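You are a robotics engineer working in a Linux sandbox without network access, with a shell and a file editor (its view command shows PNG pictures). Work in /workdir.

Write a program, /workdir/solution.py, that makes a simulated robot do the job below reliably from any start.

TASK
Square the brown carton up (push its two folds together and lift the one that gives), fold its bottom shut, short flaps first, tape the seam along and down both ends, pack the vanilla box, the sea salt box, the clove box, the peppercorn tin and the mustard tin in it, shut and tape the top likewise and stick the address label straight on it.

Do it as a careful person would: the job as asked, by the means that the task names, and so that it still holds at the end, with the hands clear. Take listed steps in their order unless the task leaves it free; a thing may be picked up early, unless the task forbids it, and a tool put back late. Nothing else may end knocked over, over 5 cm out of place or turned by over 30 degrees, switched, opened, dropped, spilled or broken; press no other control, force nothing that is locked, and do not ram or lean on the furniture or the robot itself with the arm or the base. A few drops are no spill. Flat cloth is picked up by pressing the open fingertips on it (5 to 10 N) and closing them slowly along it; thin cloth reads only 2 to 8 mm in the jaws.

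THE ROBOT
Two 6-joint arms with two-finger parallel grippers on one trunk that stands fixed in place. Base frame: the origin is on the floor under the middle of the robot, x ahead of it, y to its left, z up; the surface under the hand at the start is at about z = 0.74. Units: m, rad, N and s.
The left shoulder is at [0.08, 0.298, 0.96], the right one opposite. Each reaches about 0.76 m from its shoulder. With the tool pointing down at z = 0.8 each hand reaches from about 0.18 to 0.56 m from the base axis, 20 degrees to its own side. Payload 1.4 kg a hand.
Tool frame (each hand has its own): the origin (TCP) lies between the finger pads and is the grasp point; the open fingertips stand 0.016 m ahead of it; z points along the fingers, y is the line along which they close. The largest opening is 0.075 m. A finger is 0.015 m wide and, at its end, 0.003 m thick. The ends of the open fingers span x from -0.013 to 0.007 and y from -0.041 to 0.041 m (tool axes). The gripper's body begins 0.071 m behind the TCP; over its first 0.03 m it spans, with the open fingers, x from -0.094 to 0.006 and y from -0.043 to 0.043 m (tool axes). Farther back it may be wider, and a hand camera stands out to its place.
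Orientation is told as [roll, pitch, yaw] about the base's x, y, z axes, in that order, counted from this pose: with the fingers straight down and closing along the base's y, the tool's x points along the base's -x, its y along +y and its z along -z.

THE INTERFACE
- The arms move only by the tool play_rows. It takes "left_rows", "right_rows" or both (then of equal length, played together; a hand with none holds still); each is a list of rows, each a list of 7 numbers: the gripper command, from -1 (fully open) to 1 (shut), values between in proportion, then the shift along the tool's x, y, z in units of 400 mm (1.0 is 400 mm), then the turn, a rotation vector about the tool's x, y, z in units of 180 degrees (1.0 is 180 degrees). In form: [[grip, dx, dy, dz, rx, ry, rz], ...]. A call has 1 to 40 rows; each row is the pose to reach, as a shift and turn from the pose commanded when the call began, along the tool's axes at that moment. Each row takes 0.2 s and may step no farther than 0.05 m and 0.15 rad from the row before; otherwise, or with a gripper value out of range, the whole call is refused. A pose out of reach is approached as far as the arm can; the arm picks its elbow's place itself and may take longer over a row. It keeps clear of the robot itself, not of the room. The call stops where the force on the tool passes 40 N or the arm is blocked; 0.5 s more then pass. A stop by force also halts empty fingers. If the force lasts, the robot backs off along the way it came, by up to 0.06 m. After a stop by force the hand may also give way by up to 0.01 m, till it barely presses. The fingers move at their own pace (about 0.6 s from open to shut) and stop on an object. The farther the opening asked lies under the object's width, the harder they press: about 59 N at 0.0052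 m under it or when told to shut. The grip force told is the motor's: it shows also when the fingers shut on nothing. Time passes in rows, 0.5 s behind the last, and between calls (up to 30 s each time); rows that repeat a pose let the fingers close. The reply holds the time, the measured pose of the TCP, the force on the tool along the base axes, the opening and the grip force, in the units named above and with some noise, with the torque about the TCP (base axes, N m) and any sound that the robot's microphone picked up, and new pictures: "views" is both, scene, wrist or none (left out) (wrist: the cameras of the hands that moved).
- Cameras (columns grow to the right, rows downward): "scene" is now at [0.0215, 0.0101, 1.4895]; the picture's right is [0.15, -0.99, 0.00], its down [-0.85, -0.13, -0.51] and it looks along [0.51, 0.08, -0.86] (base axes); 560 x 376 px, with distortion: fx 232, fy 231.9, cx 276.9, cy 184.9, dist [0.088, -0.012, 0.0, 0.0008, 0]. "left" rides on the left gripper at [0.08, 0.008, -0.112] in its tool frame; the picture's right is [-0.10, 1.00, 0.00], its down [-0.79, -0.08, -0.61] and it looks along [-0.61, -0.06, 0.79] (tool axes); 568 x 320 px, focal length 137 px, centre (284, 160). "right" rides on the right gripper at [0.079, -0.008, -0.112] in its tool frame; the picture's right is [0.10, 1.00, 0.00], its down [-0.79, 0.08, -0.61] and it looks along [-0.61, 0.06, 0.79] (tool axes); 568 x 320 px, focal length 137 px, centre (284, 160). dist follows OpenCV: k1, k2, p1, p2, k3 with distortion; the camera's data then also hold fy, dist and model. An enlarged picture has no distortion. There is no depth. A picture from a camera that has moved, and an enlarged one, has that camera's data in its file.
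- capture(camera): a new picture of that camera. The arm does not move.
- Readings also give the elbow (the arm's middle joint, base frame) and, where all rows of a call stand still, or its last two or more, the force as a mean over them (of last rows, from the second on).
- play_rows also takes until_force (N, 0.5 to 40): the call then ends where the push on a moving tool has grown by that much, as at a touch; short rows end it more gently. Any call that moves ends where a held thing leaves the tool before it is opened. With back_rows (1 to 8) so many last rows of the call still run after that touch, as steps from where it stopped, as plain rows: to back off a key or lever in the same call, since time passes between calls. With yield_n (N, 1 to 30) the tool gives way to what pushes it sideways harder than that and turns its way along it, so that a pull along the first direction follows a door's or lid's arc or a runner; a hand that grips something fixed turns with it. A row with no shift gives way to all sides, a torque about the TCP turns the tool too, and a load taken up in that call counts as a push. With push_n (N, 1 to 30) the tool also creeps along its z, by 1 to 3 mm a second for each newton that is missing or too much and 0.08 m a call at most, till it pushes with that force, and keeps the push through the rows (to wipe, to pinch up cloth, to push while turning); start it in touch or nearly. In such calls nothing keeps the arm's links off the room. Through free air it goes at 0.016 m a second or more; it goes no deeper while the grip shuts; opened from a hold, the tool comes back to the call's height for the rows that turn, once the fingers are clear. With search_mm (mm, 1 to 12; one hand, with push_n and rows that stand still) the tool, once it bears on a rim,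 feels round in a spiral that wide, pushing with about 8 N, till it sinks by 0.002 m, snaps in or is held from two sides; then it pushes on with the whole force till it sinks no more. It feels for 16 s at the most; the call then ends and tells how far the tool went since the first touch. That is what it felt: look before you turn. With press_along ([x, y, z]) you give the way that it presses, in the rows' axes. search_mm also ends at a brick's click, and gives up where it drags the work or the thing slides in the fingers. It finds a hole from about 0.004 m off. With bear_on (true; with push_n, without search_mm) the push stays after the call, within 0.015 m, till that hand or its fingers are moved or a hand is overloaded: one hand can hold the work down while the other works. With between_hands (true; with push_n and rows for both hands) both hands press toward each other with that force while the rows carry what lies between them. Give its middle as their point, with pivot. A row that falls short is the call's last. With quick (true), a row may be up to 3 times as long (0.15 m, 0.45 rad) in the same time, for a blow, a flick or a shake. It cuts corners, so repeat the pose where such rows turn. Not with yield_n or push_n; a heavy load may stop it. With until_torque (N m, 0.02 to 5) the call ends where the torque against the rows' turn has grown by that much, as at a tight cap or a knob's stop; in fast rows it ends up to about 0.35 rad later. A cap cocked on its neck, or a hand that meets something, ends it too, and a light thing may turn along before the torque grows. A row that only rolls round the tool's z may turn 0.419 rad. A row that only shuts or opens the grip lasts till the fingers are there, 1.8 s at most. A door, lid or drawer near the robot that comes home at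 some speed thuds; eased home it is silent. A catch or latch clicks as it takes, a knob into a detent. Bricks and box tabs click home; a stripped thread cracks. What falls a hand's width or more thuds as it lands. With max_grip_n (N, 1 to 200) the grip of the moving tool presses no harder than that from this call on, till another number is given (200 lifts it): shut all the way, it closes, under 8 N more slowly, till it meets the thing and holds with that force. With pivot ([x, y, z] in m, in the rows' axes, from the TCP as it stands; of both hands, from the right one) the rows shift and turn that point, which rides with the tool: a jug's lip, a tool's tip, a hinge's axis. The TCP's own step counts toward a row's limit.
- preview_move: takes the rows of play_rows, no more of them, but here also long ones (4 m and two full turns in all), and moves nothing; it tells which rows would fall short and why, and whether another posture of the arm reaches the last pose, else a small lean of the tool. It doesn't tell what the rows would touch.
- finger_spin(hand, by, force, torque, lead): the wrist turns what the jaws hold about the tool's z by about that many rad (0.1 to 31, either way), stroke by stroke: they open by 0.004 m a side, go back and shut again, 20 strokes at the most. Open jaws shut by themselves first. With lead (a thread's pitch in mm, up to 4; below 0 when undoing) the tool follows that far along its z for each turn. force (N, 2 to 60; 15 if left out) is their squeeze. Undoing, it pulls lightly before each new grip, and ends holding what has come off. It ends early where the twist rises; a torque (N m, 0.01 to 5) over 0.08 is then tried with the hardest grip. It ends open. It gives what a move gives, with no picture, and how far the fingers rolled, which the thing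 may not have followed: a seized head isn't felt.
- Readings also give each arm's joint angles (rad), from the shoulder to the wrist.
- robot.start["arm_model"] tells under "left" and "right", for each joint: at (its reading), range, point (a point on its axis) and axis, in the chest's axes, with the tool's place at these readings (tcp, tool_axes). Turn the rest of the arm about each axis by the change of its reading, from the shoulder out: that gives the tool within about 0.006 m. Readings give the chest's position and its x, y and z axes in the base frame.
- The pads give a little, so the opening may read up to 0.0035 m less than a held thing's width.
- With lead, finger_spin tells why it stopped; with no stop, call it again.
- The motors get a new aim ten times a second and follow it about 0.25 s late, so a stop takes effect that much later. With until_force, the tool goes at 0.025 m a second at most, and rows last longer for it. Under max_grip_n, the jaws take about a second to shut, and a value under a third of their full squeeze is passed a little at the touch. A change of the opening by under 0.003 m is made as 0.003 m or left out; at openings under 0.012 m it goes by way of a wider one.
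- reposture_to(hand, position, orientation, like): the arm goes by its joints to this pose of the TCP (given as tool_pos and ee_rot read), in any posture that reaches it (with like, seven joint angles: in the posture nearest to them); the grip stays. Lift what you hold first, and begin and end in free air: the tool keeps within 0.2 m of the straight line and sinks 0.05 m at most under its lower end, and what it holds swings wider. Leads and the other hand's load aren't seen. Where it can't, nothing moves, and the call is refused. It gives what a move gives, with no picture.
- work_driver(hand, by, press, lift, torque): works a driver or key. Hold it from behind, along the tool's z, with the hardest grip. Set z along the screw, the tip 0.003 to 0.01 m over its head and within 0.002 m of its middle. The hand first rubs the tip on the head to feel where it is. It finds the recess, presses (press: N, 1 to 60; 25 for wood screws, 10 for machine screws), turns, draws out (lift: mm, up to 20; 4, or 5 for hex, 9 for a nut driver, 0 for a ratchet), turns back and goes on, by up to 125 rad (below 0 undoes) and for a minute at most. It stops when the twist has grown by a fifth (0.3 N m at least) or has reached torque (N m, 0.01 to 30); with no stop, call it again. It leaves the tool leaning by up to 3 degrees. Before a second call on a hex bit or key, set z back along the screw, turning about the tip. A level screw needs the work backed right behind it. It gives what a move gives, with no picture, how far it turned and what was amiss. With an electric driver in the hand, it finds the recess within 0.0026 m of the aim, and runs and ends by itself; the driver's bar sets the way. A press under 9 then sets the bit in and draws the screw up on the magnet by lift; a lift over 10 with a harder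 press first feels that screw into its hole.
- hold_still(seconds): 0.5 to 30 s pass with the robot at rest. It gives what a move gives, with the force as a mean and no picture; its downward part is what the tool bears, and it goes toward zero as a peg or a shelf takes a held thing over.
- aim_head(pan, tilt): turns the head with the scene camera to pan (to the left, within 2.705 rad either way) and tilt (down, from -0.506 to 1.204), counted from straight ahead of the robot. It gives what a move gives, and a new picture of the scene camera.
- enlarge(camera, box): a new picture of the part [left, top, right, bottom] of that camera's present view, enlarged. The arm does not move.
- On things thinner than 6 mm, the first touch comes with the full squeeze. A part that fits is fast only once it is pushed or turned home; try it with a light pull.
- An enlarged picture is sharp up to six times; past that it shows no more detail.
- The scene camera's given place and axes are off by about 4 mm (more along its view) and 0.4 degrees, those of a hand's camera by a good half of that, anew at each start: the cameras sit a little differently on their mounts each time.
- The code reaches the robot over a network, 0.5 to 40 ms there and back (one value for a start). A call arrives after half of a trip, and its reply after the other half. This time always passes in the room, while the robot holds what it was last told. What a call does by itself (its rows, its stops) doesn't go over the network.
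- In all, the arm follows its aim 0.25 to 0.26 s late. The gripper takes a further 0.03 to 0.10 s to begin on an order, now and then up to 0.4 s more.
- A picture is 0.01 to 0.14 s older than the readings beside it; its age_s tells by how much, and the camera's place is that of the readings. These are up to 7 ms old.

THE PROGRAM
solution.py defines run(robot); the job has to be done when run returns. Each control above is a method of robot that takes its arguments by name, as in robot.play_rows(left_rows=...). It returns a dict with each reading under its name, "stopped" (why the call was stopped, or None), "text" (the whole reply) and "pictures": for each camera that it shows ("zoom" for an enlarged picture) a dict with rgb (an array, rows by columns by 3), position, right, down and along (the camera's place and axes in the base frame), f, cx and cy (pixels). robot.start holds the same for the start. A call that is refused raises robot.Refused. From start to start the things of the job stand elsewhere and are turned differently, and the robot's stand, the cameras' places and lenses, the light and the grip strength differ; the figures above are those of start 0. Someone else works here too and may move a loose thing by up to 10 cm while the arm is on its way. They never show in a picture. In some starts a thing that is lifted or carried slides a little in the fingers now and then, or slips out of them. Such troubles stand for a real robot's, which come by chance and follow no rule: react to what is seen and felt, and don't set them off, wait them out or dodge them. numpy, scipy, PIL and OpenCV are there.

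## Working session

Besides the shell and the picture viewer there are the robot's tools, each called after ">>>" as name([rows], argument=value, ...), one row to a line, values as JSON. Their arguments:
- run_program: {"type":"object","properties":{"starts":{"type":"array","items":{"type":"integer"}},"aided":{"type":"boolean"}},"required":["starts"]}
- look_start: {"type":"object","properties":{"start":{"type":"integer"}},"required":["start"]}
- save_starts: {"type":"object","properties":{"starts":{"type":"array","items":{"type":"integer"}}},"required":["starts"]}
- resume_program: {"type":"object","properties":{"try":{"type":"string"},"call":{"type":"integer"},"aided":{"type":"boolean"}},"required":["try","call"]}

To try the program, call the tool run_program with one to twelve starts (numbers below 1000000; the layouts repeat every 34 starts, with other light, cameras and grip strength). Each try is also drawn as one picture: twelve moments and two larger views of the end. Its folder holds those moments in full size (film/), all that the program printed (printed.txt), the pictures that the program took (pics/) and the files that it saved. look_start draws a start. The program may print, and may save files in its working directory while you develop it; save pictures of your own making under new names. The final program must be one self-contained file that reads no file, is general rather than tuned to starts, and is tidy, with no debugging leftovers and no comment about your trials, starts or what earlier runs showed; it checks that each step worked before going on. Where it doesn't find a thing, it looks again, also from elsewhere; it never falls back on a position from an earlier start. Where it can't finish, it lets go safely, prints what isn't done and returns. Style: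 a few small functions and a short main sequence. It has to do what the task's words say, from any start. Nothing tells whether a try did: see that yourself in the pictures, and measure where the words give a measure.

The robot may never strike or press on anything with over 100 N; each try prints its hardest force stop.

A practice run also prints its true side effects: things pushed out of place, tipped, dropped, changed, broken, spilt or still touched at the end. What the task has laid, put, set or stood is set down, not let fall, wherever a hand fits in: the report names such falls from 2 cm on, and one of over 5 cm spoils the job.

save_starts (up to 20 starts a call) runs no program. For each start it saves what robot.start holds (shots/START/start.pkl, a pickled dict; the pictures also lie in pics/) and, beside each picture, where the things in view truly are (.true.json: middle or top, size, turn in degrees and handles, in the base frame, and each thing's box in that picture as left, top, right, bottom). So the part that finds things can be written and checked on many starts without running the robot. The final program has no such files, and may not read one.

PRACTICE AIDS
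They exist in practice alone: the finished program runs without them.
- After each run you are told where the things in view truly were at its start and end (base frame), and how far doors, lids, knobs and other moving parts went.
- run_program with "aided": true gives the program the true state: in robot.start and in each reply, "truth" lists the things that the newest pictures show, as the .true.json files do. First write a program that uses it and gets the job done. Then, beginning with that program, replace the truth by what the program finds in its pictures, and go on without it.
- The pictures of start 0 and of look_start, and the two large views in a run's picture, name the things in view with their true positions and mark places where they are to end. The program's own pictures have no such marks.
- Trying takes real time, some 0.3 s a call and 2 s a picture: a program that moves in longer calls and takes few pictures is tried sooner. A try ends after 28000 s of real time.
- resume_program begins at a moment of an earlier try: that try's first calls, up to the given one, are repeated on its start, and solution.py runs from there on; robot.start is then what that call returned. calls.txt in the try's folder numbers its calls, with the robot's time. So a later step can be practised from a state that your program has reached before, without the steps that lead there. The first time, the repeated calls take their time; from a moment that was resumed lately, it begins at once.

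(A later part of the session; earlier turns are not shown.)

```bash
cd /workdir; cat src/dev.py src/x_sq.py src/e6.py src/x_turn.py src/x_flap.py src/x_spin.py
```

```text
# ---------------------------------------------------------------- dev only
import pickle, os, sys, json, time
from PIL import Image
np.set_printoptions(precision=4, suppress=True, linewidth=200)
V = vec
class Spy:
    """counts calls, keeps truth"""
    def __init__(s, robot):
        s._r = robot; s.start = robot.start; s.Refused = robot.Refused; s.n = 0; s.truth = {}; s.last = robot.start; s.eat(robot.start); s.log=[]
    def eat(s, r):
        if r.get('truth') is not None: s.truth = {t['name']: t for t in r['truth']}
        if 'clock' in r: s.last = r
    def __getattr__(s, name):
        f = getattr(s._r, name)
        def g(**kw):
            r = f(**kw); s.n += 1; s.eat(r)
            open('replies.txt','a').write('#%d %s %s\n'%(s.n,name,r.get('text','')[:1500].replace('\n',' | ')))
            if r.get('stopped'): print('STOP', s.n, name, r['stopped'])
            if 'out of reach' in r.get('text', ''): print('REACH', s.n, [l for l in r['text'].split('\n') if 'out of reach' in l])
            snd = [l for l in r.get('text', '').split('\n') if 'sound' in l.lower() or 'heard' in l.lower()]
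            if snd: print('SOUND', s.n, snd)
            return r
        return g
def project(c, P):
    P = np.asarray(P, float) - c['position']; z = P @ c['along']; x = P @ c['right'] / z; y = P @ c['down'] / z
    if c.get('dist') is not None:
        k1, k2, p1, p2, k3 = c['dist']; r = x*x + y*y; g = 1 + r*(k1 + r*(k2 + r*k3))
        x, y = x*g + 2*p1*x*y + p2*(r + 2*x*x), y*g + p1*(r + 2*y*y) + 2*p2*x*y
    return np.stack([c['cx'] + c['f']*x, c['cy'] + c.get('fy', c['f'])*y], -1)
def boxat(c, P, r):
    u = project(c, P); k = c['f']*r/((np.asarray(P) - c['position']) @ c['along']); H, W = c['rgb'].shape[:2]
    return [int(v) for v in (max(0, u[0] - k*W/H), max(0, u[1] - k), min(W, u[0] + k*W/H), min(H, u[1] + k))]
def savepic(name, p):
    Image.fromarray(p['rgb']).save(name + '.png'); pickle.dump({k: v for k, v in p.items() if k != 'rgb'}, open(name + '.cam', 'wb'))
def tr(b):
    out = []
    for n, t in b.robot.truth.items():
        if n == 'brown carton': out.append('C%s y%s t%s' % (str(t['centre']).replace(' ', ''), t['yaw'], t['tilt']))
        elif n.startswith('brown carton') and 'now' in t and (abs(t['now']) > .5 or 'wall' in n): out.append(''.join(w[0] for w in n.split()[2:]) + ':%g' % t['now'])
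    return ' '.join(sorted(out))
def snap(b, name, P=V(.42, 0, .84), r=.2):
    p = b.robot.enlarge(camera='scene', box=boxat(b.scene, P, r))['pictures']['zoom']; savepic(name, p); print(name, tr(b)); return p
def cap(b, name, cam):
    p = b.robot.capture(camera=cam)['pictures'][cam]; savepic(name, p); return p
def show(b, tag='', hs='LR'):
    for n in hs:
        h = b.left if n == 'L' else b.right; p, R = h.pose(); pt, Rt = h.pose(h.goal)
        print(tag, n, p.round(3), 'e', ((p - pt)*1e3).round(0), (rotvec(R @ Rt.T)/DEG).round(0), 'F', h.force().round(0), 'w%.4f' % h.width)
def checkpoint(b, name):
    spy = b.robot; b.robot = None
    b.truth_then = spy.truth; pickle.dump((spy.n, _freeze(b)), open('ck_%s.pkl' % name, 'wb')); b.robot = spy
    print('CHECKPOINT', name, 'call', spy.n, 't=%.0f' % spy.last['clock'])
def _freeze(o, memo=None):
    memo = {} if memo is None else memo
    if type(o).__name__ in globals() and hasattr(o, '__dict__') and not isinstance(o, type):
        if id(o) in memo: return ('__ref', id(o))
        memo[id(o)] = 1; return ('__obj', type(o).__name__, id(o), {k: _freeze(v, memo) for k, v in o.__dict__.items()})
    if isinstance(o, dict): return {k: _freeze(v, memo) for k, v in o.items()}
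    if type(o) in (list, tuple): return type(o)(_freeze(v, memo) for v in o)
    return o
def _thaw(o, memo):
    if isinstance(o, tuple) and o and isinstance(o[0], str) and o[0] == '__ref': return memo[o[1]]
    if isinstance(o, tuple) and o and isinstance(o[0], str) and o[0] == '__obj':
        x = memo[o[2]] = object.__new__(globals()[o[1]]); x.__dict__.update({k: _thaw(v, memo) for k, v in o[3].items()}); return x
    if isinstance(o, dict): return {k: _thaw(v, memo) for k, v in o.items()}
    if type(o) in (list, tuple): return type(o)(_thaw(v, memo) for v in o)
    return o
def restore(robot, run, name):
    import glob
    n, o = pickle.load(open(glob.glob('/workdir/runs/%03d_*/ck_%s.pkl' % (run, name))[0], 'rb')); b = _thaw(o, {})
    b.robot = Spy(robot); b.robot.n = n
    if hasattr(b, 'truth_then'): b.robot.truth = b.truth_then
    for h in b.hands: h.__dict__.setdefault("load", np.zeros((0, 4)))
    return b
def begin(robot, cls=None):
    b = (cls or Body)(Spy(robot)); b.scene = robot.start['pictures']['scene']; return b
def table_box(): return block(V(.9, 0, .69), np.eye(3), (1.6, 2, .1))
def search(h, pts, opening, obst, yaws=range(-180, 180, 15), leans=range(0, 91, 10), rolls=range(-180, 180, 15), spare=.02, top=5, cap=.02):
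    """pts: tip places; obst: list of box lists (one per point) or one list"""
    Rs, g = attitudes(yaws, leans, rolls); pts = np.array(pts, float)
    q, m = h.solve(pts[:, None], Rs[None]); m = m.min(0); ok = m > .05
    Rs, g, q, m = Rs[ok], g[ok], q[:, ok], m[ok]
    if not isinstance(obst[0], list): obst = [obst]*len(pts)
    c = np.min([clearance(h, q[i], opening, obst[i], spare) for i in range(len(pts))], 0)
    s = np.minimum(c, cap)*50 + np.minimum(m, .5); o = np.argsort(-s)[:top]
    for i in o: print('  att', g[i], 'clear %.3f margin %.2f' % (c[i], m[i]), q[0, i].round(1))
    return Rs[o[0]]
def att(y, l, r): return attitudes([y], [l], [r])[0][0]
def overlay(p, name, b=None, boxes=()):
    im = p['rgb'].copy()
    for h in (b.hands if b else ()):
        for u in project(p, arm_spheres(h, h.q, h.width)[0]): cv2.circle(im, tuple(int(v) for v in u), 1, (255, 0, 0), -1)
    for x in boxes:
        S = np.array([[i, j, k] for i in (-1, 1) for j in (-1, 1) for k in (-1, 1)]); u = project(p, x[:3] + (S*x[3:6]) @ x[6:].reshape(3, 3).T).round().astype(int)
        for i in range(8):
            for j in range(i):
                if np.abs(S[i] - S[j]).sum() == 2: cv2.line(im, tuple(map(int, u[i])), tuple(map(int, u[j])), (0, 255, 255), 1)
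    Image.fromarray(im).save(name + '.png')
def follow(h, pts, opening, obst, yaws=range(-180, 180, 15), leans=range(0, 91, 10), rolls=range(-180, 180, 15), spare=.02, cap=.02, smooth=.5, pr=True):
    Rs, g = attitudes(yaws, leans, rolls); pts = np.array(pts, float)
    if not isinstance(obst[0], list): obst = [obst]*len(pts)
    layers = []
    for p, ob in zip(pts, obst):
        q, m = h.solve(p, Rs); ok = np.flatnonzero(m > .08); c = clearance(h, q[ok], opening, ob, spare)
        s = -np.minimum(c, cap)*100 - 2*np.minimum(m[ok], .4) + 10*(c < .005); o = np.argsort(s)[:600]
        layers.append((ok[o], q[ok[o]], s[o], c[o], m[ok[o]]))
    tot = layers[0][2]; back = []
    for a, c in zip(layers, layers[1:]):
        d = tot[:, None] + smooth*10*((a[1][:, None] - c[1][None])**2).sum(-1); back.append(d.argmin(0)); tot = d.min(0) + c[2]
    idx = [int(tot.argmin())]
    for k in back[::-1]: idx.insert(0, int(k[idx[0]]))
    for i, l in zip(idx, layers):
        if pr: print('  att', g[l[0][i]], 'clear %.3f margin %.2f' % (l[3][i], l[4][i]), l[1][i].round(1))
    return [Rs[l[0][i]] for i, l in zip(idx, layers)]
SIDES = ('front', 'left', 'back', 'right')
def true_carton(truth):
    g = lambda n: truth.get('brown carton ' + n)
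    lw = next((f(g(n)['now']) for n, f in (('left wall', float), ('right wall', float), ('back wall', lambda a: 180 - a)) if g(n)), 90.)
    low, high = ([g('%s %s flap' % (s, e))['now'] if g('%s %s flap' % (s, e)) else np.nan for s in SIDES] for e in ('bottom', 'top'))
    P = carton_panels(np.zeros(3), np.eye(3), 180 - lw, np.nan_to_num(low), np.nan_to_num(high)); A, B = [], []
    for i, s in enumerate(SIDES):
        for k, t in enumerate((g(s + ' wall') if i else truth.get('brown carton'), g(s + ' bottom flap'), g(s + ' top flap'))):
            if t: A.append(P[3*i + k][:3]); B.append(t['centre'])
    if len(A) < 3: return None
    A, B = np.array(A), np.array(B); R = Rotation.align_vectors(B - B.mean(0), A - A.mean(0))[0].as_matrix()
    return B.mean(0) - R @ A.mean(0), R, lw, np.array(low), np.array(high)
def tr(b):
    c = true_carton(b.robot.truth)
    if c is None: return 'carton unseen'
    f = lambda a: ','.join('?' if np.isnan(x) else '%.0f' % x for x in a); k = np.abs(c[1][2]).argmax()
    return 'C%s yaw%.1f up%s%s tilt%.0f lw%.1f bot %s top %s' % (c[0].round(3), np.degrees(np.arctan2(-c[1][0, 0], c[1][1, 0])), '+-'[int(c[1][2, k] < 0)], 'xyz'[k], np.degrees(np.arccos(min(1, abs(c[1][2, k])))), c[2], f(c[3]), f(c[4]))

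def T(b, n): return b.robot.truth[n]
def wall(b):
    for n, x in b.robot.truth.items():
        if n.endswith('left wall') or n.endswith('right wall'): return x['now']
def shift_item(b, h, name, to, yaw=0, pitch=-10):
    R = rz(yaw) @ ry(pitch) @ DOWN; h.tip = np.zeros(3)
    for k in range(3):
        p = T(b, name)['centre'][:2]
        b.move({h: way(V(*p, .86), R, opening=OPEN)}); b.settle(h)
        b.move({h: [way(V(*p, .764)), way(opening=SHUT, rows=4)]}, .1)
        if h.width > .02: break
        b.move({h: way(V(*p, .86), R, opening=OPEN)}); cap(b, 'w', h.side)
    b.move({h: [way(V(*p, .85)), way(V(*to, .85)), way(V(*to, .765)), way(opening=OPEN, rows=4), way(V(*to, .88))]}, .15)
def square(b, x=.441, y=-.007, rl=33, w=.009):
    L, R = b.left, b.right
    RL = rx(-rl) @ ry(-15) @ DOWN; RR = rx(38) @ ry(-15) @ DOWN
    yl = y + .105; yr = y - .255
    L.tip = V(.004, -.003, .016); R.tip = V(.004, .003 + w/2, .016)
    b.move({L: way((x + .005, yl + .012, .86), RL, opening=0), R: way((x + .005, yr - .012, .86), RR, opening=w)})
    b.move({L: way((x + .005, yl + .012, .765)), R: way((x + .005, yr - .012, .77))}, .1); b.settle(L, R); show(b)
    b.move({L: way((x + .005, yl + .012, .742), push=(0, 0, -1)), R: way((x + .005, yr - .012, .747), push=(0, 0, -1))}, .05); show(b)
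    zl = L.pose()[0][2]; zr = R.pose()[0][2]
    snap(b, 'a0', V(x, y - .05, .8))
    b.move({L: way((x, yl, zl), push=(0, -3, -1.5)), R: way((x, yr, zr), push=(0, 3, -1.5))}, .03); show(b); print(tr(b))
    for F, z in ((8, .0), (8, .015), (11, .015), (14, .015), (17, .015), (22, .02)):
        s = z/.36
        b.move({L: way(push=(0, -F, F*s - 1)), R: way((x, yr, zr + z), push=(0, F, -F*s + .5))}, .03); print(F, z, tr(b))
        if wall(b) > 4: break
    else: raise Failed('no')
    show(b)
    b.sq = (x, y, zr, zl)
    arc(b, [(11, F), (13, F), (15, F), (17, F - 2), (20, 7), (24, 5)])
    arc(b, [(t, 4) for t in range(28, 61, 4)])
    arc(b, [(t, 3) for t in range(62, 91, 4)])
def corner(b, th):
    x, y, zr, zl = b.sq
    return V(x, y - .105 - .15*np.cos(th*DEG), zr - .005 + .15*np.sin(th*DEG))
def arc(b, ths):
    L, R = b.hands; x, y, zr, zl = b.sq; rs, ls = [], []
    for th, F in ths:
        f = corner(b, th); d = unit(V(x, y + .105, zl) - f)
        rs.append(way(f, push=F*d)); ls.append(way(push=-F*d*Y - 2*Z))
    b.move({R: rs, L: ls}); show(b, hs='R'); print(tr(b))
def run(robot):
    b = restore(robot, 23, 'o'); L, R = b.hands
    def over(ths, F=4):
        b.move({R: [way(corner(b, t), push=F*V(0, .2 - np.cos(t*DEG), -np.sin(t*DEG))) for t in ths]}); print(ths[-1], tr(b))
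    b.robot.hold_still(seconds=30); print(tr(b))
    out = lambda t: corner(b, t) + .012*V(0, -np.cos(t*DEG), np.sin(t*DEG))
    over(range(130, 105, -4), 1)
    b.move({R: [way(out(100), push=(0, 0, 0)), way(out(90) + V(0, -.08, .02))]}, .05); snap(b, 'a0')
    checkpoint(b, 'tube')
    roll_over(b, (.42, 0), .8655)
    checkpoint(b, 'up')
MIRROR = np.diag([1., -1, 1])
def mirror(R): return MIRROR @ R @ MIRROR
def roll_over(b, to, z1, psi=30, gam=-25, squeeze=7, off=(0, 0), lift=.905, opening=.04, tag='turned'):
    L, R = b.hands
    C, F0, panels = cart(b)
    Rg = ry(psi) @ rx(-90) @ DOWN @ ry(gam); G = {L: Rg, R: mirror(Rg)}
    def both(C, F, gap=0., push=0., **k):
        return {h: way(C + F @ V(off[0], h.sign*(.1085 + gap), off[1]), F @ G[h], push=-push*h.sign*(F @ Y), **k) for h in b.hands}
    def go(legs, v): return b.move({h: [l[h] for l in legs] for h in b.hands}, v)
    for h in b.hands:
        h.tip = V(.005, 0, .016); w = both(C, F0, .03)[h]; travel(b, h, w['p'], w['R'], panels, opening)
    b.settle(L, R)
    go([both(C, F0), both(C, F0, 0, squeeze, rows=3)], .05); show(b); print(tr(b))
    up = lambda t: V(*(C[:2] + t*(np.array(to) - C[:2])), lift)
    go([both(up(0), F0, 0, squeeze)] + [both(up(t), rz((1 - t)*np.degrees(rotvec(F0)[2])) @ ry(90*t), 0, squeeze) for t in np.linspace(0, 1, 7)[1:]], .1); show(b); print(tr(b))
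    go([both(V(*to, z1), ry(90), 0, squeeze)], .05); print(tr(b))
    go([both(V(*to, z1), ry(90), 0, 0), both(V(*to, z1), ry(90), .04)], .05)
    snap(b, tag, V(*to, .87))
    if os.environ.get('DRY'): os.environ['DRYC'] = str((*to, z1, 0))
def cart(b):
    if os.environ.get('DRYC'): C = V(*eval(os.environ['DRYC'])); return C[:3], rz(C[3]), [table_box()]
    C, RC, lw, low, high = true_carton(b.robot.truth)
    yaw = np.degrees(np.arctan2(-RC[0, 0], RC[1, 0])); yaw = wrap(yaw, 180)
    return C, rz(yaw), carton_panels(C, RC, 180 - lw, np.nan_to_num(low), np.nan_to_num(high)) + [table_box()]
def short_flaps(b, end=155, lean=45, r=.058, hold=30, start=0):
    L, R = b.hands; C, F, P = cart(b)
    def at(h, th, off=.004): return C + F @ V(0, h.sign*(.105 - r*np.sin(th*DEG) + off*np.cos(th*DEG)), .047 + r*np.cos(th*DEG) + off*np.sin(th*DEG))
    for h in b.hands:
        h.tip = V(0, 0, .016); travel(b, h, at(h, start, .025), F @ att(-90*h.sign, lean, 0), P, .03)
    b.settle(L, R)
    A = lambda h, t: F @ att(-90*h.sign, np.interp(t, [0, 90, 130], [lean, 40, 32]), 0)
    b.move({h: [way(at(h, t), A(h, t)) for t in np.arange(start, end + 1, 5)] for h in b.hands}, .08); print('in', tr(b))
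    b.robot.hold_still(seconds=hold); b.robot.hold_still(seconds=hold)
    b.move({h: [way(at(h, t), A(h, t)) for t in np.arange(end, 69, -10)] + [way(C + F @ V(0, .05*h.sign, .16))] for h in b.hands}, .1); print('  out', tr(b))
def long_flaps(b, hold=30):
    L, R = b.hands; C, F, P = cart(b); L.tip = V(.004, 0, .016)
    def at(h, th, off=None):
        r = np.interp(th, [0, 30, 90], [.062, .064, .056])
        if off is None: off = np.interp(th, [0, 45, 90], [.014, .004, .002]) if h is R else .003
        return C + F @ V(-h.sign*(.075 - r*np.sin(th*DEG) + off*np.cos(th*DEG)), 0 if h is L else .02, .0505 + r*np.cos(th*DEG) + off*np.sin(th*DEG))
    A = lambda h, t: F @ (att(0, np.interp(t, [10, 55], [48, 68]), 0) if h is L else att(78, 56, 0))
    def arc(h, a, c): return [way(at(h, t), A(h, t), push=min(t/4, 5)*(F @ V(h.sign*np.cos(t*DEG), 0, -np.sin(t*DEG)*min(1, t/60)))) for t in np.arange(a, c + 1, 8.5)]
    travel(b, L, at(L, 0, .025), A(L, 0), P, OPEN); travel(b, R, at(R, 0, .035), A(R, 0), P, 0); b.settle(L, R)
    mv = b.move
    def spy(*a, **k): r = mv(*a, **k); print(tr(b)[:8], tr(b)[-30:], *[x for h in b.hands for x in (h.push.round(0), ((h.pose()[0] - h.pose(h.goal)[0])*1e3).round(0))]); return r
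    b.move = spy; b.track({h: arc(h, 5, 90) for h in b.hands}); del b.move
    b.move({h: way(push=(0, 0, -6.5)) for h in b.hands}); print('long', tr(b)); show(b)
    snap(b, 'long', C)
    b.robot.hold_still(seconds=hold)
    b.move({h: [way(at(h, t), push=(0, 0, 0)) for t in (80, 65, 50)] + [way(C + F @ (V(.03, -.06, .14) if h is R else V(-.06, 0, .14)))] for h in b.hands}, .1); print('  out', tr(b))
def hold_flaps(b, y=.06, force=12):
    L, R = b.hands; C, F, P = cart(b); L.tip = V(0, 0, .016)
    travel(b, L, C + F @ V(0, y, .12), F @ att(-80, 45, 0), P, .05); b.settle(L)
    b.move({L: [way(C + F @ V(0, y, .056), push=(0, 0, -8)), way(push=(0, 0, -force))]}, .05); print('held', tr(b)); show(b, hs='L')
def spin(b, to, yaw, sides, dz=.02, squeeze=5):
    L, R = b.hands; C, F, P = cart(b); y0 = np.degrees(rotvec(F)[2])
    def at(h, t, gap=0., push=0., **k):
        y = y0 + t*(yaw - y0); c = C + t*(V(*to, C[2]) - C); n = h.sign*rz(y) @ (X if sides else Y)
        if sides: A = att(-92, 58, 0) if h is L else att(y + 5, 58, 0)
        else: A = att(-90 + y*.9, 58, 0) if h is L else att(80 + y*.14, 62, y*.35)
        return way(c + n*((.0785 if sides else .1085) + gap) + dz*Z, A, push=-push*n, **k)
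    for h in b.hands:
        h.tip = V(.004, 0, .016); w = at(h, 0, .03); travel(b, h, w['p'], w['R'], P, 0)
    b.settle(L, R)
    b.move({h: [at(h, 0), at(h, 0, 0, squeeze, rows=3)] for h in b.hands}, .05); print(tr(b)[:40])
    b.move({h: [at(h, t, 0, squeeze) for t in np.linspace(0, 1, 8)[1:]] for h in b.hands}, .08); print(tr(b)[:40])
    b.move({h: [at(h, 1, 0, 0), at(h, 1, .025)] for h in b.hands}, .05); snap(b, 'spun', V(*to, .87))
    if os.environ.get('DRY'): os.environ['DRYC'] = str((*to, float(C[2]), yaw))
def long_flaps(b, hold=30):
    L, R = b.hands; C, F, P = cart(b); L.tip = R.tip = V(.004, 0, .016)
    def at(h, th, off=None):
        r = np.interp(th, [0, 30, 90], [.062, .064, .056])
        if off is None: off = np.interp(th, [0, 45, 90], [.008, .004, .002]) if h is L else .003
        return C + F @ V(h.sign*(.075 - r*np.sin(th*DEG) + off*np.cos(th*DEG)), 0, .0505 + r*np.cos(th*DEG) + off*np.sin(th*DEG))
    A = lambda h, t: F @ att(0, np.interp(t, [10, 55], [48, 60]), 0) if h is R else att(-88, 56, 0)
    def arc(h, a, c): return [way(at(h, t), A(h, t), push=min(t/4, 5)*(F @ V(-h.sign*np.cos(t*DEG), 0, -np.sin(t*DEG)*min(1, t/60)))) for t in np.arange(a, c + 1, 8.5)]
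    travel(b, R, at(R, 0, .025), A(R, 0), P, OPEN); travel(b, L, at(L, 0, .035), A(L, 0), P, 0); b.settle(L, R)
    mv = b.move
    def spy(*a, **k): r = mv(*a, **k); return r
    b.move = spy; b.track({h: arc(h, 5, 90) for h in b.hands}); del b.move
    b.move({h: way(push=(0, 0, -6.5)) for h in b.hands}); print('long', tr(b)); show(b)
    snap(b, 'long', C)
    b.robot.hold_still(seconds=hold)
    b.move({h: [way(at(h, t), push=(0, 0, 0)) for t in (80, 65, 50)] + [way(C + F @ V(.06*h.sign, 0, .14))] for h in b.hands}, .1); print('  out', tr(b))
def hold_flaps(b, y=.06, force=12):
    L, R = b.hands; C, F, P = cart(b); L.tip = V(0, 0, .016)
    travel(b, L, C + F @ V(0, y, .12), F @ att(-90, 45, 0), P, .05); b.settle(L)
    b.move({L: [way(C + F @ V(0, y, .056), push=(0, 0, -8)), way(push=(0, 0, -force))]}, .05); print('held', tr(b)); show(b, hs='L')
```

```bash
cd /workdir; cat src/x_gun.py src/x_tape.py src/x_pack.py src/x_top.py src/x_label.py
```

```text
GUN_ROLLER = V(.1415, -.0505, 0); GUN_COM = V(.02, -.005, 0)
def gun_truth(b):
    t = next((t for n, t in b.robot.truth.items() if 'gun' in n and 'size' in t), None)
    if t: b.gun = {k: t[k] for k in ('centre', 'yaw', 'tilt')}
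    return dict(b.gun, seen=bool(t))
def gun_hold(h, ug, Rg):
    """tip = gun origin; Rg = tool axes in the gun frame"""
    tcp = V(ug, -.0173, -.004); h.tip = Rg.T @ -tcp; h.centre = Rg.T @ (GUN_COM - tcp)
def gun_carry(b, h, ug, Rg, to, yaw, mass=.5, lift=.09):
    t = gun_truth(b); G = rz(t['yaw']); c = V(*t['centre']); gun_hold(h, ug, Rg)
    travel(b, h, c + .08*Z, G @ Rg, b.P, .06); b.settle(h); cap(b, 'w1', 'right')
    b.move({h: [way(c), way(opening=0, rows=4)]}, .08)
    h.mass = mass; b.move({h: way(c + lift*Z)}, .08)
    if to is None: return
    b.move({h: [way(V(*to, .769 + lift), rz(yaw) @ Rg), way(V(*to, .775))]}, .12)
    h.mass = 0; b.move({h: [way(V(*to, .769), rows=3), way(opening=.06, rows=4), way(V(*to, .85))]}, .1); b.gun = dict(centre=[*to, .769], yaw=yaw); cap(b, 'w2', 'right'); print(gun_truth(b))
def gun_axes(d):
    d = d*DEG; return np.array([[0, 0, -1], [-np.sin(d), -np.cos(d), 0], [-np.cos(d), np.sin(d), 0]])
def gun_down(b, to, yaw, lift=.12):
    R = b.right; G = b.G; gun_hold(R, -.052, G)
    q = R.solve(V(*to, .769 + lift), rz(yaw) @ G)[0]
    b.move({R: way(q=q)}, .12); b.settle(R); show(b, hs='R')
    b.move({R: way(V(*to, .775))}, .08); R.mass = 0
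    b.move({R: [way(V(*to, .769), rows=3), way(opening=.06, rows=4), way(V(*to, .85))]}, .1); b.gun = dict(centre=[*to, .769], yaw=yaw); cap(b, 'w2', 'right'); print(gun_truth(b))
def taper(b):
    L, R = b.hands; C, F = b.C, b.F; G = b.G
    def at(y, z, d, fy=0, fz=0, **k): return way(C + F @ V(-.002, y, .054 + z), F @ gun_axes(d) @ G, push=F @ V(0, fy, fz), **k)
    def go(tag, *ws, v=.04, pic=False):
        b.move({R: list(ws)}, v); p = F.T @ (R.pose()[0] - C) - V(0, 0, .054); Gm = F.T @ R.pose()[1] @ G.T; r = b.robot.last
        print(tag, (p*1e3).round(0), 'd%.0f' % np.degrees(np.arctan2(-Gm[1, 0], -Gm[2, 0])), 'F', R.force().round(0))
        if pic: savepic(tag, b.robot.enlarge(camera='scene', box=boxat(b.scene, V(.42, p[1], .92 + p[2]), .1))['pictures']['zoom'])
        return 'snap' in r['text']
    return at, go
def fetch_gun(b, first=True):
    L, R = b.hands; b.C, b.F, b.P = C, F, P = cart(b)
    if first: gun_carry(b, R, -.075, ry(-18) @ DOWN, (.38, -.46), 55, lift=.05)
    G = ry(-8) @ DOWN @ rz(180)
    gun_carry(b, R, -.052, G, None, 0, lift=.12)
    R.tip = R.tip + G.T @ GUN_ROLLER; b.G = G
    q = R.solve(C + F @ V(0, -.135, .1), F @ gun_axes(5) @ G)[0]
    b.move({R: way(q=q)}, .12); b.settle(R)
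def tape(b):
    L, R = b.hands; b.C, b.F, P = C, F, P = cart(b); at, go = taper(b)
    go('b0', at(-.135, -.05, 3), at(-.1205, -.05, 3), at(-.1205, -.05, 3, 8), at(-.1205, -.05, 3, 8, rows=3))
    go('b1', at(-.1205, -.006, 3, 8))
    go('b2', at(-.1205, .0, 3, 2), at(-.115, .02, 3, 0), at(-.095, .02, 0), at(-.095, .012, 0, 0, -7))
    go('b3', at(-.02, .012, 0, 0, -7), pic=True); print(tr(b))
    top = lambda x, y, z: C + F @ V(x, y, .054 + z)
    b.move({L: [way(push=(0, 0, 0)), way(top(0, .08, .03))]}, .05)
    b.move({L: [way(top(.06, .08, .05), att(-92, 68, 0), opening=.02), way(top(.053, .03, .025))]}, .12); b.settle(L)
    b.move({L: [way(top(.053, .03, .003)), way(push=(0, 0, -14))]}, .05); show(b, hs='L')
    checkpoint(b, 'half')
    go('b4', at(.05, .012, 5, 0, -7), at(.102, .012, 25, 0, -7), pic=True); print(tr(b))
    go('b5', at(.105, .012, 25, 0, 0), at(.128, .012, 45), at(.132, -.012, 55)); print(tr(b))
    checkpoint(b, 'over')
    b.move({R: [at(.1205, -.012, 55), at(.1205, -.012, 55, -8)], L: [way(), way(push=F @ V(0, 6, -14))]}, .03); go('b6', way()); print(tr(b))
    go('b7', at(.1205, -.05, 55, -8), pic=True); print(tr(b))
    for d in (45, 38, 30, 22):
        if go('c%d' % d, at(.1205, -.05, d, -8), v=.03): break
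    b.move({R: [way(push=(0, 0, 0)), at(.15, -.04, 30)], L: way(push=(0, 0, -10))}, .04)
    go('e', at(.15, .05, 20), at(-.1, .08, 10), v=.1); snap(b, 'd', C, .13)
    checkpoint(b, 'cut')
TABLE = .74
class Thing:
    def __init__(self, name, size, centre, yaw):
        self.name, self.size, self.centre, self.yaw = name, np.array(size, float), np.array(centre, float), yaw
        self.round = name.endswith('tin')
    def box(self): return block(self.centre, rz(self.yaw), self.size)
def grid(*axes): return np.stack(np.meshgrid(*axes, indexing='ij'), -1).reshape(-1, len(axes))
def rate(hand, tcp, R, opening, boxes, enough=.015):
    """tcp (n, k, 3), R (n, k, 3, 3): paths; score of each"""
    q, margin = inverse(hand.base, tcp, R); margin = margin.min(1)
    score = np.full(len(q), -np.inf); ok = margin > .02; room = np.zeros(len(q))
    if ok.any():
        room[ok] = clearance(hand, q[ok], opening, boxes).min(1)
        score[ok] = 100*np.minimum(room[ok], enough) + 200*np.minimum(room[ok] - .004, 0) + 2*np.minimum(margin[ok], .25)
    return score, q, room, margin
def grip(thing, side, lean):
    G = rz(side) @ ry(-lean) @ DOWN
    return G, V(0, 0, max(thing.size[2]/2 - .008, .023 - thing.size[2]/2)), thing.size[1 - side//90]
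def take_options(hand, thing, side, lean, boxes, slack):
    G, tcp, width = grip(thing, side, lean)
    g = grid(np.arange(0, 360, 10) if thing.round else (0, 180), [0] if thing.round else slack, slack)
    frames = rz(thing.yaw + g[:, 0] + g[:, 1]) @ turn(rz(side) @ X, g[:, 2]*DEG); R = frames @ G
    p = thing.centre + tcp + np.abs(np.sin(g[:, 2:]*DEG))*.01*Z
    path = np.stack([p + .03*Z - .04*R[:, :, 2], p], 1)
    score, q, room, margin = rate(hand, path, R[:, None], min(OPEN, width + .03), boxes)
    score -= ((g[:, 1:]/14)**2).sum(1) + 60*max(0, width - .05)
    i = score.argmax(); return score[i], q[i], (g[i], room[i].round(3), margin[i].round(2))
def slot_options(hand, thing, side, lean, entry, final, F, boxes):
    G, tcp, width = grip(thing, side, lean)
    g = grid((-100, -90, -80, 80, 90, 100) if thing.round else (-90, 90), (-12, -6, 0, 6, 12), np.arange(-18, 19, 6), (0, 15, 30))
    frames = F @ rx(g[:, 1]) @ ry(g[:, 2]) @ rz(g[:, 0] - side*thing.round)
    t = np.array([1, .7, .4, .15, .02, 0, .15]); across = unit(np.cross(entry - hand.base, Z))
    rest = np.array([entry]*5 + [final]*2) + (np.abs(frames[:, 2]) @ thing.size/2)[:, None, None]*Z
    R = turn(across, g[:, 3:]*t**2*DEG) @ frames[:, None]
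    path = rest + .19*t[:, None]*Z + R @ tcp
    score, q, room, margin = rate(hand, path, R @ G, width + .008, boxes)
    score -= ((g[:, 1:3]/25)**2).sum(1) + g[:, 3]/200
    i = score.argmax(); return score[i], q[i], (g[i], room[i].round(3), margin[i].round(2))
SLOTS = {'peppercorn tin': ((-.02, -.05), (-.033, -.071)), 'mustard tin': ((-.02, .005), (-.033, -.015)), 'sea salt box': ((-.025, .057), (-.033, .052)),
         'clove box': ((.033, -.048), (.034, -.068)), 'vanilla box': ((.034, .032), (.036, .032))}
def things(b):
    if not hasattr(b, 'things'): b.things = {}
    for n in SLOTS:
        t = b.robot.truth.get(n)
        if t: b.things[n] = Thing(n, t['size'], t['centre'], t['yaw'])
    return b.things
def plan_pack(b, name, C, F, P):
    th = things(b)[name]; others = [t.box() for n, t in b.things.items() if n != name]; best = []
    for h in b.hands:
        for lean in range(-40, 51, 10):
            a = take_options(h, th, 0, lean, P + others, [0])
            if a[0] == -np.inf: continue
            c = slot_options(h, th, 0, lean, *[V(*(C + F @ V(*xy, 0))[:2], TABLE + .008) for xy in SLOTS[name]], F, P[:-1])
            best.append((a[0] + c[0], h, lean, a, c))
    if not best: return None
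    s, h, lean, a, c = max(best, key=lambda x: x[0]); print(name, h.side, 'lean', lean, 'score %.1f' % s, a[2], c[2])
    return (h, lean, a[1], c[1]) if s > -5 else None
def outline(thing, G, tcp):
    return np.column_stack([(grid(*[(-1, 0, 1)]*3)*thing.size/2 - tcp) @ G, np.full(27, .002)])
def pack(b, name, spread=(0, 0, 0, 0)):
    C, F, P = cart(b); plan = plan_pack(b, name, C, F, P)
    if not plan: return print('no plan', name)
    h, lean, take, put = plan; th = b.things[name]; G, tcp, width = grip(th, 0, lean); h.tip = np.zeros(3)
    boxes = P + [t.box() for n, t in b.things.items()]
    travel(b, h, *h.pose(take[0]), boxes, min(OPEN, width + .03)); b.settle(h)
    b.move({h: [way(*h.pose(take[1])), way(opening=0, rows=4)]}, .08); print(' width', h.width)
    b.move({h: way(*h.pose(take[0]))}, .1); h.load = outline(th, G, tcp)
    boxes = P + [t.box() for n, t in b.things.items() if n != name]
    travel(b, h, *h.pose(put[0]), boxes); b.settle(h)
    b.move({h: [way(q=q) for q in put[1:6]]}, .08); show(b, hs=h.side[0].upper()); snap(b, 'in_' + name[:3], C + .05*Z, .15); t = b.robot.truth.get(name, {}); print('  held', t.get('centre'), t.get('tilt'))
    h.load = np.zeros((0, 4))
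    b.move({h: [way(opening=width + .008, rows=3)] + [way(q=q) for q in put[[6, 2, 1, 0]]]}, .12)
    cap(b, 'w_' + name[:3], h.side); t = b.robot.truth.get(name, {}); print('  laid', (F.T @ (V(*t['centre']) - C)).round(3) if t else None, t.get('tilt'), tr(b)[:32])
def rest(b, h, P):
    h.tip = np.zeros(3); travel(b, h, V(.3, .33*h.sign, 1.05), att(0, 45, 0), P)
def spread(b, end=56, r=.06):
    L, R = b.hands; C, F, P = cart(b)
    def at(h, th, off=.005): return C + F @ V(0, h.sign*(.105 + r*np.sin(th*DEG) - off*np.cos(th*DEG)), .047 + r*np.cos(th*DEG) + off*np.sin(th*DEG))
    A = F @ att(0, 25, 0)
    for h in b.hands:
        h.tip = V(0, 0, .016); travel(b, h, at(h, 0, .025) + .035*Z, A, P, 0)
    b.settle(L, R)
    b.move({h: [way(at(h, 0, .025))] + [way(at(h, t), push=F @ V(0, h.sign*np.cos(t*DEG), -np.sin(t*DEG))*min(2, t/10)) for t in np.arange(0, end + 1, 8)] for h in b.hands}, .06); print('in', tr(b))
    b.robot.hold_still(seconds=10)
    b.move({h: [way(at(h, t), push=(0, 0, 0)) for t in np.arange(end, 10, -10)] + [way(at(h, 10) + .04*Z)] for h in b.hands}, .1); snap(b, 'spread', C + .05*Z)
def armgap(b, ql=None, qr=None):
    L, R = b.hands; (a, ra), (c, rc) = arm_spheres(L, L.q if ql is None else ql, L.opening), arm_spheres(R, R.q if qr is None else qr, R.opening)
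    return (np.linalg.norm(a[:, None] - c[None], axis=-1) - ra[:, None] - rc[None]).min()
def top_flaps(b, hold=30, yl=.088):
    L, R = b.hands; C, F, P = cart(b); L.tip = V(.004, 0, .016); R.tip = V(0, 0, .016)
    def at(h, th, off=None, y=0):
        r = np.interp(th, [0, 30, 90], [.062, .064, .056])
        if off is None: off = np.interp(th, [0, 45, 90], [.008, .004, .002]) if h is L else .003
        return C + F @ V(h.sign*(.075 - r*np.sin(th*DEG) + off*np.cos(th*DEG)), yl if h is L else 0, .0505 + r*np.cos(th*DEG) + off*np.sin(th*DEG))
    A = lambda h, t: F @ att(0, np.interp(t, [10, 55], [48, 60]), 0) if h is R else att(-85, 62, 0)
    def arc(h, a, c): return [way(at(h, t), A(h, t), push=min(t/4, 5)*(F @ V(-h.sign*np.cos(t*DEG), 0, -np.sin(t*DEG)*min(1, t/60)))) for t in np.arange(a, c + 1, 8.5)]
    plug = lambda z, x=-.04, **k: way(C + F @ V(x, 0, .05 + z), F @ att(0, 25, 0), **k)
    w = plug(.06, -.02); travel(b, R, w['p'], w['R'], P, OPEN); travel(b, L, at(L, 0, .035), A(L, 0), P, 0); b.settle(L, R); cap(b, 'wplug', 'right')
    b.move({R: [plug(.022, -.02), plug(.018), plug(-.012, push=(0, 0, -4))]}, .05); show(b, hs='R'); snap(b, 'plug', C + .05*Z, .15)
    b.track({L: arc(L, 5, 48)}); print('gap %.3f' % armgap(b)); snap(b, 'far', C + .05*Z, .15)
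    b.move({R: [plug(.012, push=(0, 0, 0)), plug(.04, -.035), plug(.1, -.035)]}, .08); print(tr(b))
    b.track({L: arc(L, 56, 90)}); print(tr(b))
    R.tip = V(.004, 0, .016)
    b.move({R: [way(C + F @ V(-.11, 0, .16), A(R, 0)), way(at(R, 0, .025))]}, .12); b.settle(R)
    b.track({R: arc(R, 5, 90)})
    b.move({h: way(push=(0, 0, -6.5)) for h in b.hands}); print('gap %.3f' % armgap(b))
    snap(b, 'long', C)
    b.robot.hold_still(seconds=hold)
    b.move({h: [way(at(h, t), push=(0, 0, 0)) for t in (80, 65, 50)] + [way(C + F @ V(.06*h.sign, 0, .14))] for h in b.hands}, .1); print('  out', tr(b))
def zoom(b, name, cam, P, r):
    c = b.robot.capture(camera=cam)['pictures'][cam] if cam != 'scene' else b.scene
    p = b.robot.enlarge(camera=cam, box=boxat(c, P, r))['pictures']['zoom']; savepic(name, p); return p
def lab(b):
    t = b.robot.truth.get('address label'); return t and {k: t[k] for k in ('centre', 'size', 'yaw', 'tilt', 'foot_top_z')}
def pinch(b, centre, yaw, a=45):
    L, R = b.hands; C, F, P = cart(b); G = rz(yaw); R.tip = V(-.003, 0, .016); A = G @ att(0, 90 - a, -90)
    T = centre + G @ V(-.041, 0, 0); P = P + [block(centre + G @ V(.026, 0, -.0375), G, (.118, .12, .075)), block(V(.483, -.492, .769), rz(4), (.307, .125, .058))]
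    travel(b, R, T + G @ V(-.04, 0, .005), A, P, .05); b.settle(R); cap(b, 'w0', 'right')
    b.move({R: way(T)}, .05); b.settle(R); show(b, hs='R'); snap(b, 'p0', T, .08)
    b.move({R: way(opening=0, rows=5)}); snap(b, 'p1', T, .08); print(lab(b))
    b.move({R: way(T + G @ V(-.03, 0, .01))}, .04); snap(b, 'p2', T, .1); print(lab(b)); show(b, hs='R')
    b.move({R: way(T + G @ V(-.06, 0, .11))}, .06); snap(b, 'p3', T + .07*Z, .1); print(lab(b)); cap(b, 'w1', 'right')
def stick(b, free=.09, a=25, x=-.033):
    L, R = b.hands; C, F, P = cart(b); top = lambda x, y, z: C + F @ V(x, y, .0535 + z); A = F @ att(-90, 90 - a, -90)
    hold = lambda t: top(x, -.057 + free*np.cos(t*DEG), .005 + free*np.sin(t*DEG))
    R.load = np.array([[-.003 + s, 0, .016 + l, .02] for s in (-.025, .025) for l in (.03, .08)])
    travel(b, R, hold(45) + .03*Z, A, P); b.settle(R); print(lab(b)); snap(b, 'l0', top(0, 0, 0), .13); print(lab(b))
    b.move({R: [way(hold(t)) for t in (40, 30, 20, 10, 0)]}, .04); R.load = np.zeros((0, 4)); show(b, hs='R'); snap(b, 'l1', top(0, 0, 0), .13); print(lab(b))
    L.tip = V(0, 0, .016); B = att(-103, 56, 0)
    travel(b, L, top(x, -.04, .04), B, P, .02); b.settle(L)
    b.move({L: [way(top(x, -.04, .003)), way(push=(0, 0, -9), rows=3)]}, .05); print('gap', armgap(b)); zoom(b, 'l2', 'left', top(x, 0, 0), .1); print(lab(b))
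    checkpoint(b, 'pressed')
    n = A[:, 1]*np.sign(A[2, 1])
    b.move({R: [way(hold(0) + .01*n, opening=.02, rows=4), way(hold(0) + .01*n + F @ V(0, .05, 0))]}, .04); show(b, hs='R'); zoom(b, 'l3', 'left', top(x, 0, 0), .1); print(lab(b))
    b.move({R: way(hold(0) + F @ V(-.06, .07, .07))}); rest(b, R, P)
    snap(b, 'l4', top(0, 0, 0), .13)
    b.move({L: way(top(x, .05, .003))}, .04); b.move({L: [way(push=(0, 0, 0)), way(top(x + .03, .05, .08))]}); snap(b, 'l5', top(0, 0, 0), .13); print(lab(b))
    zoom(b, 'l6', 'left', top(x, 0, 0), .1)
```

```bash
cd /workdir; cat vis0.py; cat src/e16.py; cat t.py; cat dry.py; cat maps.py | head -40
```

```text
import runpy,pickle,numpy as np
globals().update(runpy.run_path('/workdir/solution.py'))
from scipy.optimize import least_squares
from scipy import ndimage
SQ = np.array([[[i, j, k] for i, j in ((-1, -1), (1, -1), (1, 1), (-1, 1))] for k in (-1, 1)], float)
def prism(box): return box[:3] + (SQ*box[3:6]) @ box[6:].reshape(3, 3).T
def edges(prisms):
    out = []
    for p in prisms:
        out += [np.stack([p, np.roll(p, 1, 1)], 2).reshape(-1, 2, 3), np.swapaxes(p, 0, 1)]
    return np.concatenate(out)
def paint(c, prisms, k=1):
    m = np.zeros(np.multiply(c['rgb'].shape[:2], k), 'u1')
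    for p in prisms: cv2.fillConvexPoly(m, cv2.convexHull(((project(c, p.reshape(-1, 3))*k - .5)*16).astype(np.int32)), 1, shift=4)
    return m
def at(im, u, k=1, order=1): return ndimage.map_coordinates(im, [u[..., 1]*k - .5, u[..., 0]*k - .5], order=order, cval=np.nan if im.dtype != 'u1' else 0)
def rim(c, prisms, step=3):
    E = edges(prisms); U = project(c, E); n = np.maximum((np.linalg.norm(U[:, 1] - U[:, 0], axis=1)/step).astype(int), 1)
    i = np.repeat(np.arange(len(E)), n); t = np.concatenate([(np.arange(k) + .5)/k for k in n])[:, None]
    P = E[i, 0]*(1 - t) + E[i, 1]*t; u = project(c, P); d = unit(U[i, 1] - U[i, 0] + 1e-9)[:, ::-1]*V(1, -1)
    m = paint(c, prisms, 4); a, b = at(m, u + .4*d, 4, 0), at(m, u - .4*d, 4, 0); keep = a != b
    d[a > b] *= -1
    keep &= at(m, u + 3*d, 4, 0) == 0
    return P[keep], u[keep], d[keep]
def seek(im, u, d, reach):
    s = np.arange(-reach - 2, reach + 2.1, .5); v = at(im, u[:, None] + s[:, None]*d[:, None]); g = np.nan_to_num(v[:, :-4] - v[:, 4:]); s = s[2:-2]
    j = np.clip((g*(1 - .3*(s/reach)**2)).argmax(1), 1, len(s) - 2); r = np.arange(len(u)); a, b, c = g[r, j - 1], g[r, j], g[r, j + 1]
    return s[j] + .5*np.clip(.5*(a - c)/np.minimum(a - 2*b + c, -1e-9), -1, 1), b
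def brown(c):
    f = c['rgb'].astype(np.float32); return f[..., 0] - f[..., 2]
def moved(c, x):
    Q = Rotation.from_rotvec(x[3:]).as_matrix(); return dict(c, position=c['position'] + x[:3], **{k: Q @ c[k] for k in ('right', 'down', 'along')})
def fitcam(c, prisms, im):
    x = np.zeros(6)
    for reach in (16, 8, 4, 2, 2):
        P, u, d = rim(moved(c, x), prisms); s, g = seek(im, u, d, reach); ok = g > .4*np.percentile(g, 70); P, d, u = P[ok], d[ok], (u + s[:, None]*d)[ok]
        f = lambda x: np.concatenate([((project(moved(c, x), P) - u)*d).sum(1), x[:3]/.02*reach/8])
        r = least_squares(f, x, loss='cauchy', f_scale=reach/5, x_scale=.01); x = r.x
    return x, (P, u, d), np.median(np.abs(r.fun))
def flat(log):
    T = {}
    for s, r, _ in log: T.update({t['name']: t for t in r['truth']})
    t = T['brown carton']; R = rz(t['yaw'] + 180) @ rx(90)
    P = carton_panels(np.zeros(3), R, 178); P = carton_panels(V(*t['centre']) - P[0][:3], R, 178)
    return P, T
def cam_axes(c): return Rotation.from_matrix(np.column_stack([c['right'], c['down'], c['along']])).as_matrix()
def mount(st, side):
    h = Hand(side, st); p, R = h.pose(); c = st['pictures'][side]; return h, R.T @ (c['position'] - p), R.T @ cam_axes(c)
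CAM = {h: (V(.08, .008*s, -.112), np.array([[-.1*s, 1, 0], [-.79, -.08*s, -.61], [-.61, -.06*s, .79]]).T) for h, s in (('left', 1), ('right', -1))}
def run(robot):
    b = begin(robot); L, R = b.hands; t = b.robot.truth['brown carton inside']; F = rz(t['yaw'] + 90)
    C = V(*t['top'][:2], .745) + F @ V(.045, -.075, 0); corners = C + grid((-.126, .126), (-.18, .18), [0]) @ F.T
    P = [block(V(.7, 0, .72), np.eye(3), (1.2, 2, .22)), block(V(.85, 0, .9), np.eye(3), (.4, .7, .4))]
    rng = np.random.default_rng(1); log = []
    for h in (R, L): h.tip = np.zeros(3); travel(b, h, V(.25, .45*h.sign, 1.1), att(30*h.sign, 45, 0), P)
    log.append(('scene', b.robot.capture(camera='scene'), None))
    log.append(('zoom', b.robot.enlarge(camera='scene', box=boxat(b.scene, C, .2)), None))
    for h in b.hands:
        n = 20000; q = LOW + .1 + rng.random((n, 6))*(HIGH - LOW - .2); q[:, 0] = -h.sign*rng.uniform(-.4, 1.1, n); q[:, 1] = rng.uniform(-.6, 1.2, n)
        p, A = forward(h.base, q)[:2]; cp = p + A @ CAM[h.side][0]; cR = A @ CAM[h.side][1]
        v = (corners[None] - cp[:, None]) @ cR; u = 137*v[..., :2]/v[..., 2:]
        ok = (v[..., 2] > .05).all(1) & (np.abs(u[..., 0]) < 260).all(1) & (np.abs(u[..., 1]) < 150).all(1) & (u[..., 1] < 40).all(1) & (np.linalg.norm(cp - C, axis=1) < .42) & (cp[:, 2] > .92) & (A[:, 2, 2] < -.3)
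        q = q[ok]; q = q[clearance(h, q, OPEN, P) > .03]; print(h.side, len(q))
        pick = [q[0]]
        for k in range(13): pick.append(q[np.linalg.norm(q[:, None] - np.array(pick)[None], axis=-1).min(1).argmax()])
        for k, x in enumerate(pick + pick[:2][::-1]):
            try: travel(b, h, *h.pose(x), P, speed=.35)
            except Failed as e: print(e); continue
            log.append((h.side, b.robot.capture(camera=h.side), h.command.copy()))
        travel(b, h, V(.25, .45*h.sign, 1.1), att(30*h.sign, 45, 0), P)
    pickle.dump((C, F, log), open('cal.pkl', 'wb'))
from vis0 import *
import sys
res={}
for run in ('049_start30','049_start5'):
  C,F,log=pickle.load(open('runs/%s/cal.pkl'%run,'rb'))
  P,T=flat(log); PR=[prism(p) for p in P]; out=[]
  for side,r,cmd in log:
    c=list(r['pictures'].values())[0]
    x,obs,med=fitcam(c,PR,brown(c))
    if side in ('left','right'):
        h,mp,mR=mount(pickle.load(open('shots/%s/start.pkl'%run[9:],'rb')),side); R=cam_axes(c)@mR.T; p=c['position']-R@mp; h.q=h.solve(p,R)[0]; Q=Rotation.from_rotvec(x[3:]).as_matrix(); tcp=c['position']+x[:3]+Q@(p-c['position'])
        print(side[0],h.q.round(1),'cam',(x[:3]*1e3).round(0),'tcp',((tcp-p)*1e3).round(0),'rot',(x[3:]/DEG).round(1),'tool',(R.T@x[3:]/DEG).round(1),'%.2f'%med,len(obs[0]))
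        out.append((side,h.q,cmd,c,x,obs))
    else: print(side,(x[:3]*1e3).round(0),(x[3:]/DEG).round(2),med)
  res[run]=out
pickle.dump(res,open('cal_fit.pkl','wb'))
"""dry.py START | RUN:NAME  -- runs solution.py on an ideal robot without contact"""
import sys,pickle,os,glob,runpy,numpy as np,json
from scipy.spatial.transform import Rotation as Rot
from maps import truth
os.makedirs('/workdir/dry',exist_ok=True)
i=int(sys.argv[1]); st=pickle.load(open('/workdir/shots/%d/start.pkl'%i,'rb')); st['truth']=list(truth(i).values())
G=runpy.run_path('/workdir/solution.py'); os.chdir('/workdir/dry')
D=np.diag([-1.,1,-1])
class Fake:
    class Refused(Exception): pass
    def __init__(s): s.start=st; s.st=dict(st); s.t=0
    def sync(s,b):
        for h in b.hands:
            p,R=G['forward'](h.base,h.command)[:2]; s.put(h.side,p,R)
    def put(s,side,p,R): s.st[side+'_tool_pos']=p.tolist(); s.st[side+'_ee_rot']=Rot.from_matrix(R@D).as_euler('xyz').tolist()
    def reply(s,**k): s.st['clock']=s.t; return dict(s.st,stopped=None,text='',**k)
    def play_rows(s,left_rows=None,right_rows=None,**k):
        for side,rows in (('left',left_rows),('right',right_rows)):
            if rows is None: continue
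            r=np.array(rows); assert 0<len(r)<=40 and np.abs(r).max()<=1,r
            z=np.vstack([np.zeros(7),r]); assert (np.linalg.norm(np.diff(z[:,1:4],axis=0),axis=1)*.4).max()<.05
            Q=Rot.from_rotvec(z[:,4:]*np.pi); assert (Q[:-1].inv()*Q[1:]).magnitude().max()<.15
            p=np.array(s.st[side+'_tool_pos']); R=Rot.from_euler('xyz',s.st[side+'_ee_rot']).as_matrix()@D
            s.put(side,p+R@r[-1,1:4]*.4,R@Q[-1].as_matrix()); w=(1-r[-1,0])/2*.075; s.st[side+'_width']=w if w>.001 else float(os.environ.get('W',0))
        s.t+=len(r)*.2+.5; return s.reply()
    def hold_still(s,seconds): return s.reply()
    def capture(s,camera): return s.reply(pictures=st['pictures'])
    def aim_head(s,**k): return s.reply()
    def enlarge(s,camera,box): return s.reply(pictures={"zoom":st["pictures"][camera]})
f=Fake(); g=G['run'].__globals__
if 'restore' in g:
    old=g['restore']
    def new(robot,*a):
        b=old(robot,*a); f.sync(b)
        if hasattr(b,'truth_then'): f.st['truth']=list(b.truth_then.values())
        return b
    g['restore']=new
    if not os.environ.get('V'):
        g['tr']=lambda b:''; g['show']=lambda *a,**k:None
G['run'](f); print('DRY OK t=%.0f'%f.t)
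from rect import *
import pickle
def truth(i):
    T={}
    for c in ['scene','right','left']:
        for t in json.load(open(f'shots/{i}/pics/000_{c}.true.json'))['things']: T[t['name']]=t
    return T
if __name__=='__main__':
  ims=[]
  for i in range(34):
    c=pickle.load(open(f'shots/{i}/start.pkl','rb'))['pictures']['scene']; T=truth(i)
    res=.004
    im=rect(c,V(0,0,.74),V(0,-1,0),V(1,0,0),(-.6,.6),(.1,.9),res=res,grid=0); im=(255*(im/255)**.7).astype('u1')
    px=lambda p:np.stack([(-p[...,1]+.6)/res,(.9-p[...,0])/res],-1).round().astype(np.int32)
    def box(c,s,y,col):
        a=y*np.pi/180;u=V(np.cos(a),np.sin(a));v=V(-u[1],u[0])
        cv2.polylines(im,[px(np.array([V(*c[:2])+u*s[0]/2*i+v*s[1]/2*j for i,j in((1,1),(1,-1),(-1,-1),(-1,1))]))],True,col)
    for n,t in T.items():
        if ('box' in n or 'tin' in n or 'gun' in n): box(t['centre'],t['size'],t['yaw'],(0,255,255))
    t=T['address label'];a=t['yaw']*np.pi/180; box(V(*t['centre'][:2])+.026*V(-np.sin(a),np.cos(a)),(.12,.118),t['yaw'],(255,0,255))
    t=T['brown carton inside'];a=t['yaw']*np.pi/180; box(V(*t['top'][:2])+.045*V(-np.sin(a),np.cos(a))+.075*V(np.cos(a),np.sin(a)),(.36,.252),t['yaw'],(255,255,0))
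    cv2.circle(im,tuple(px(V(.42,0))),2,(255,0,0),-1); cv2.putText(im,str(i),(3,16),0,.6,(255,255,0),2)
    ims.append(im)
  ims+=[0*im]*2
  Image.fromarray(np.vstack([np.hstack(ims[6*k:6*k+6]) for k in range(6)])).save('pics/a.png')
```

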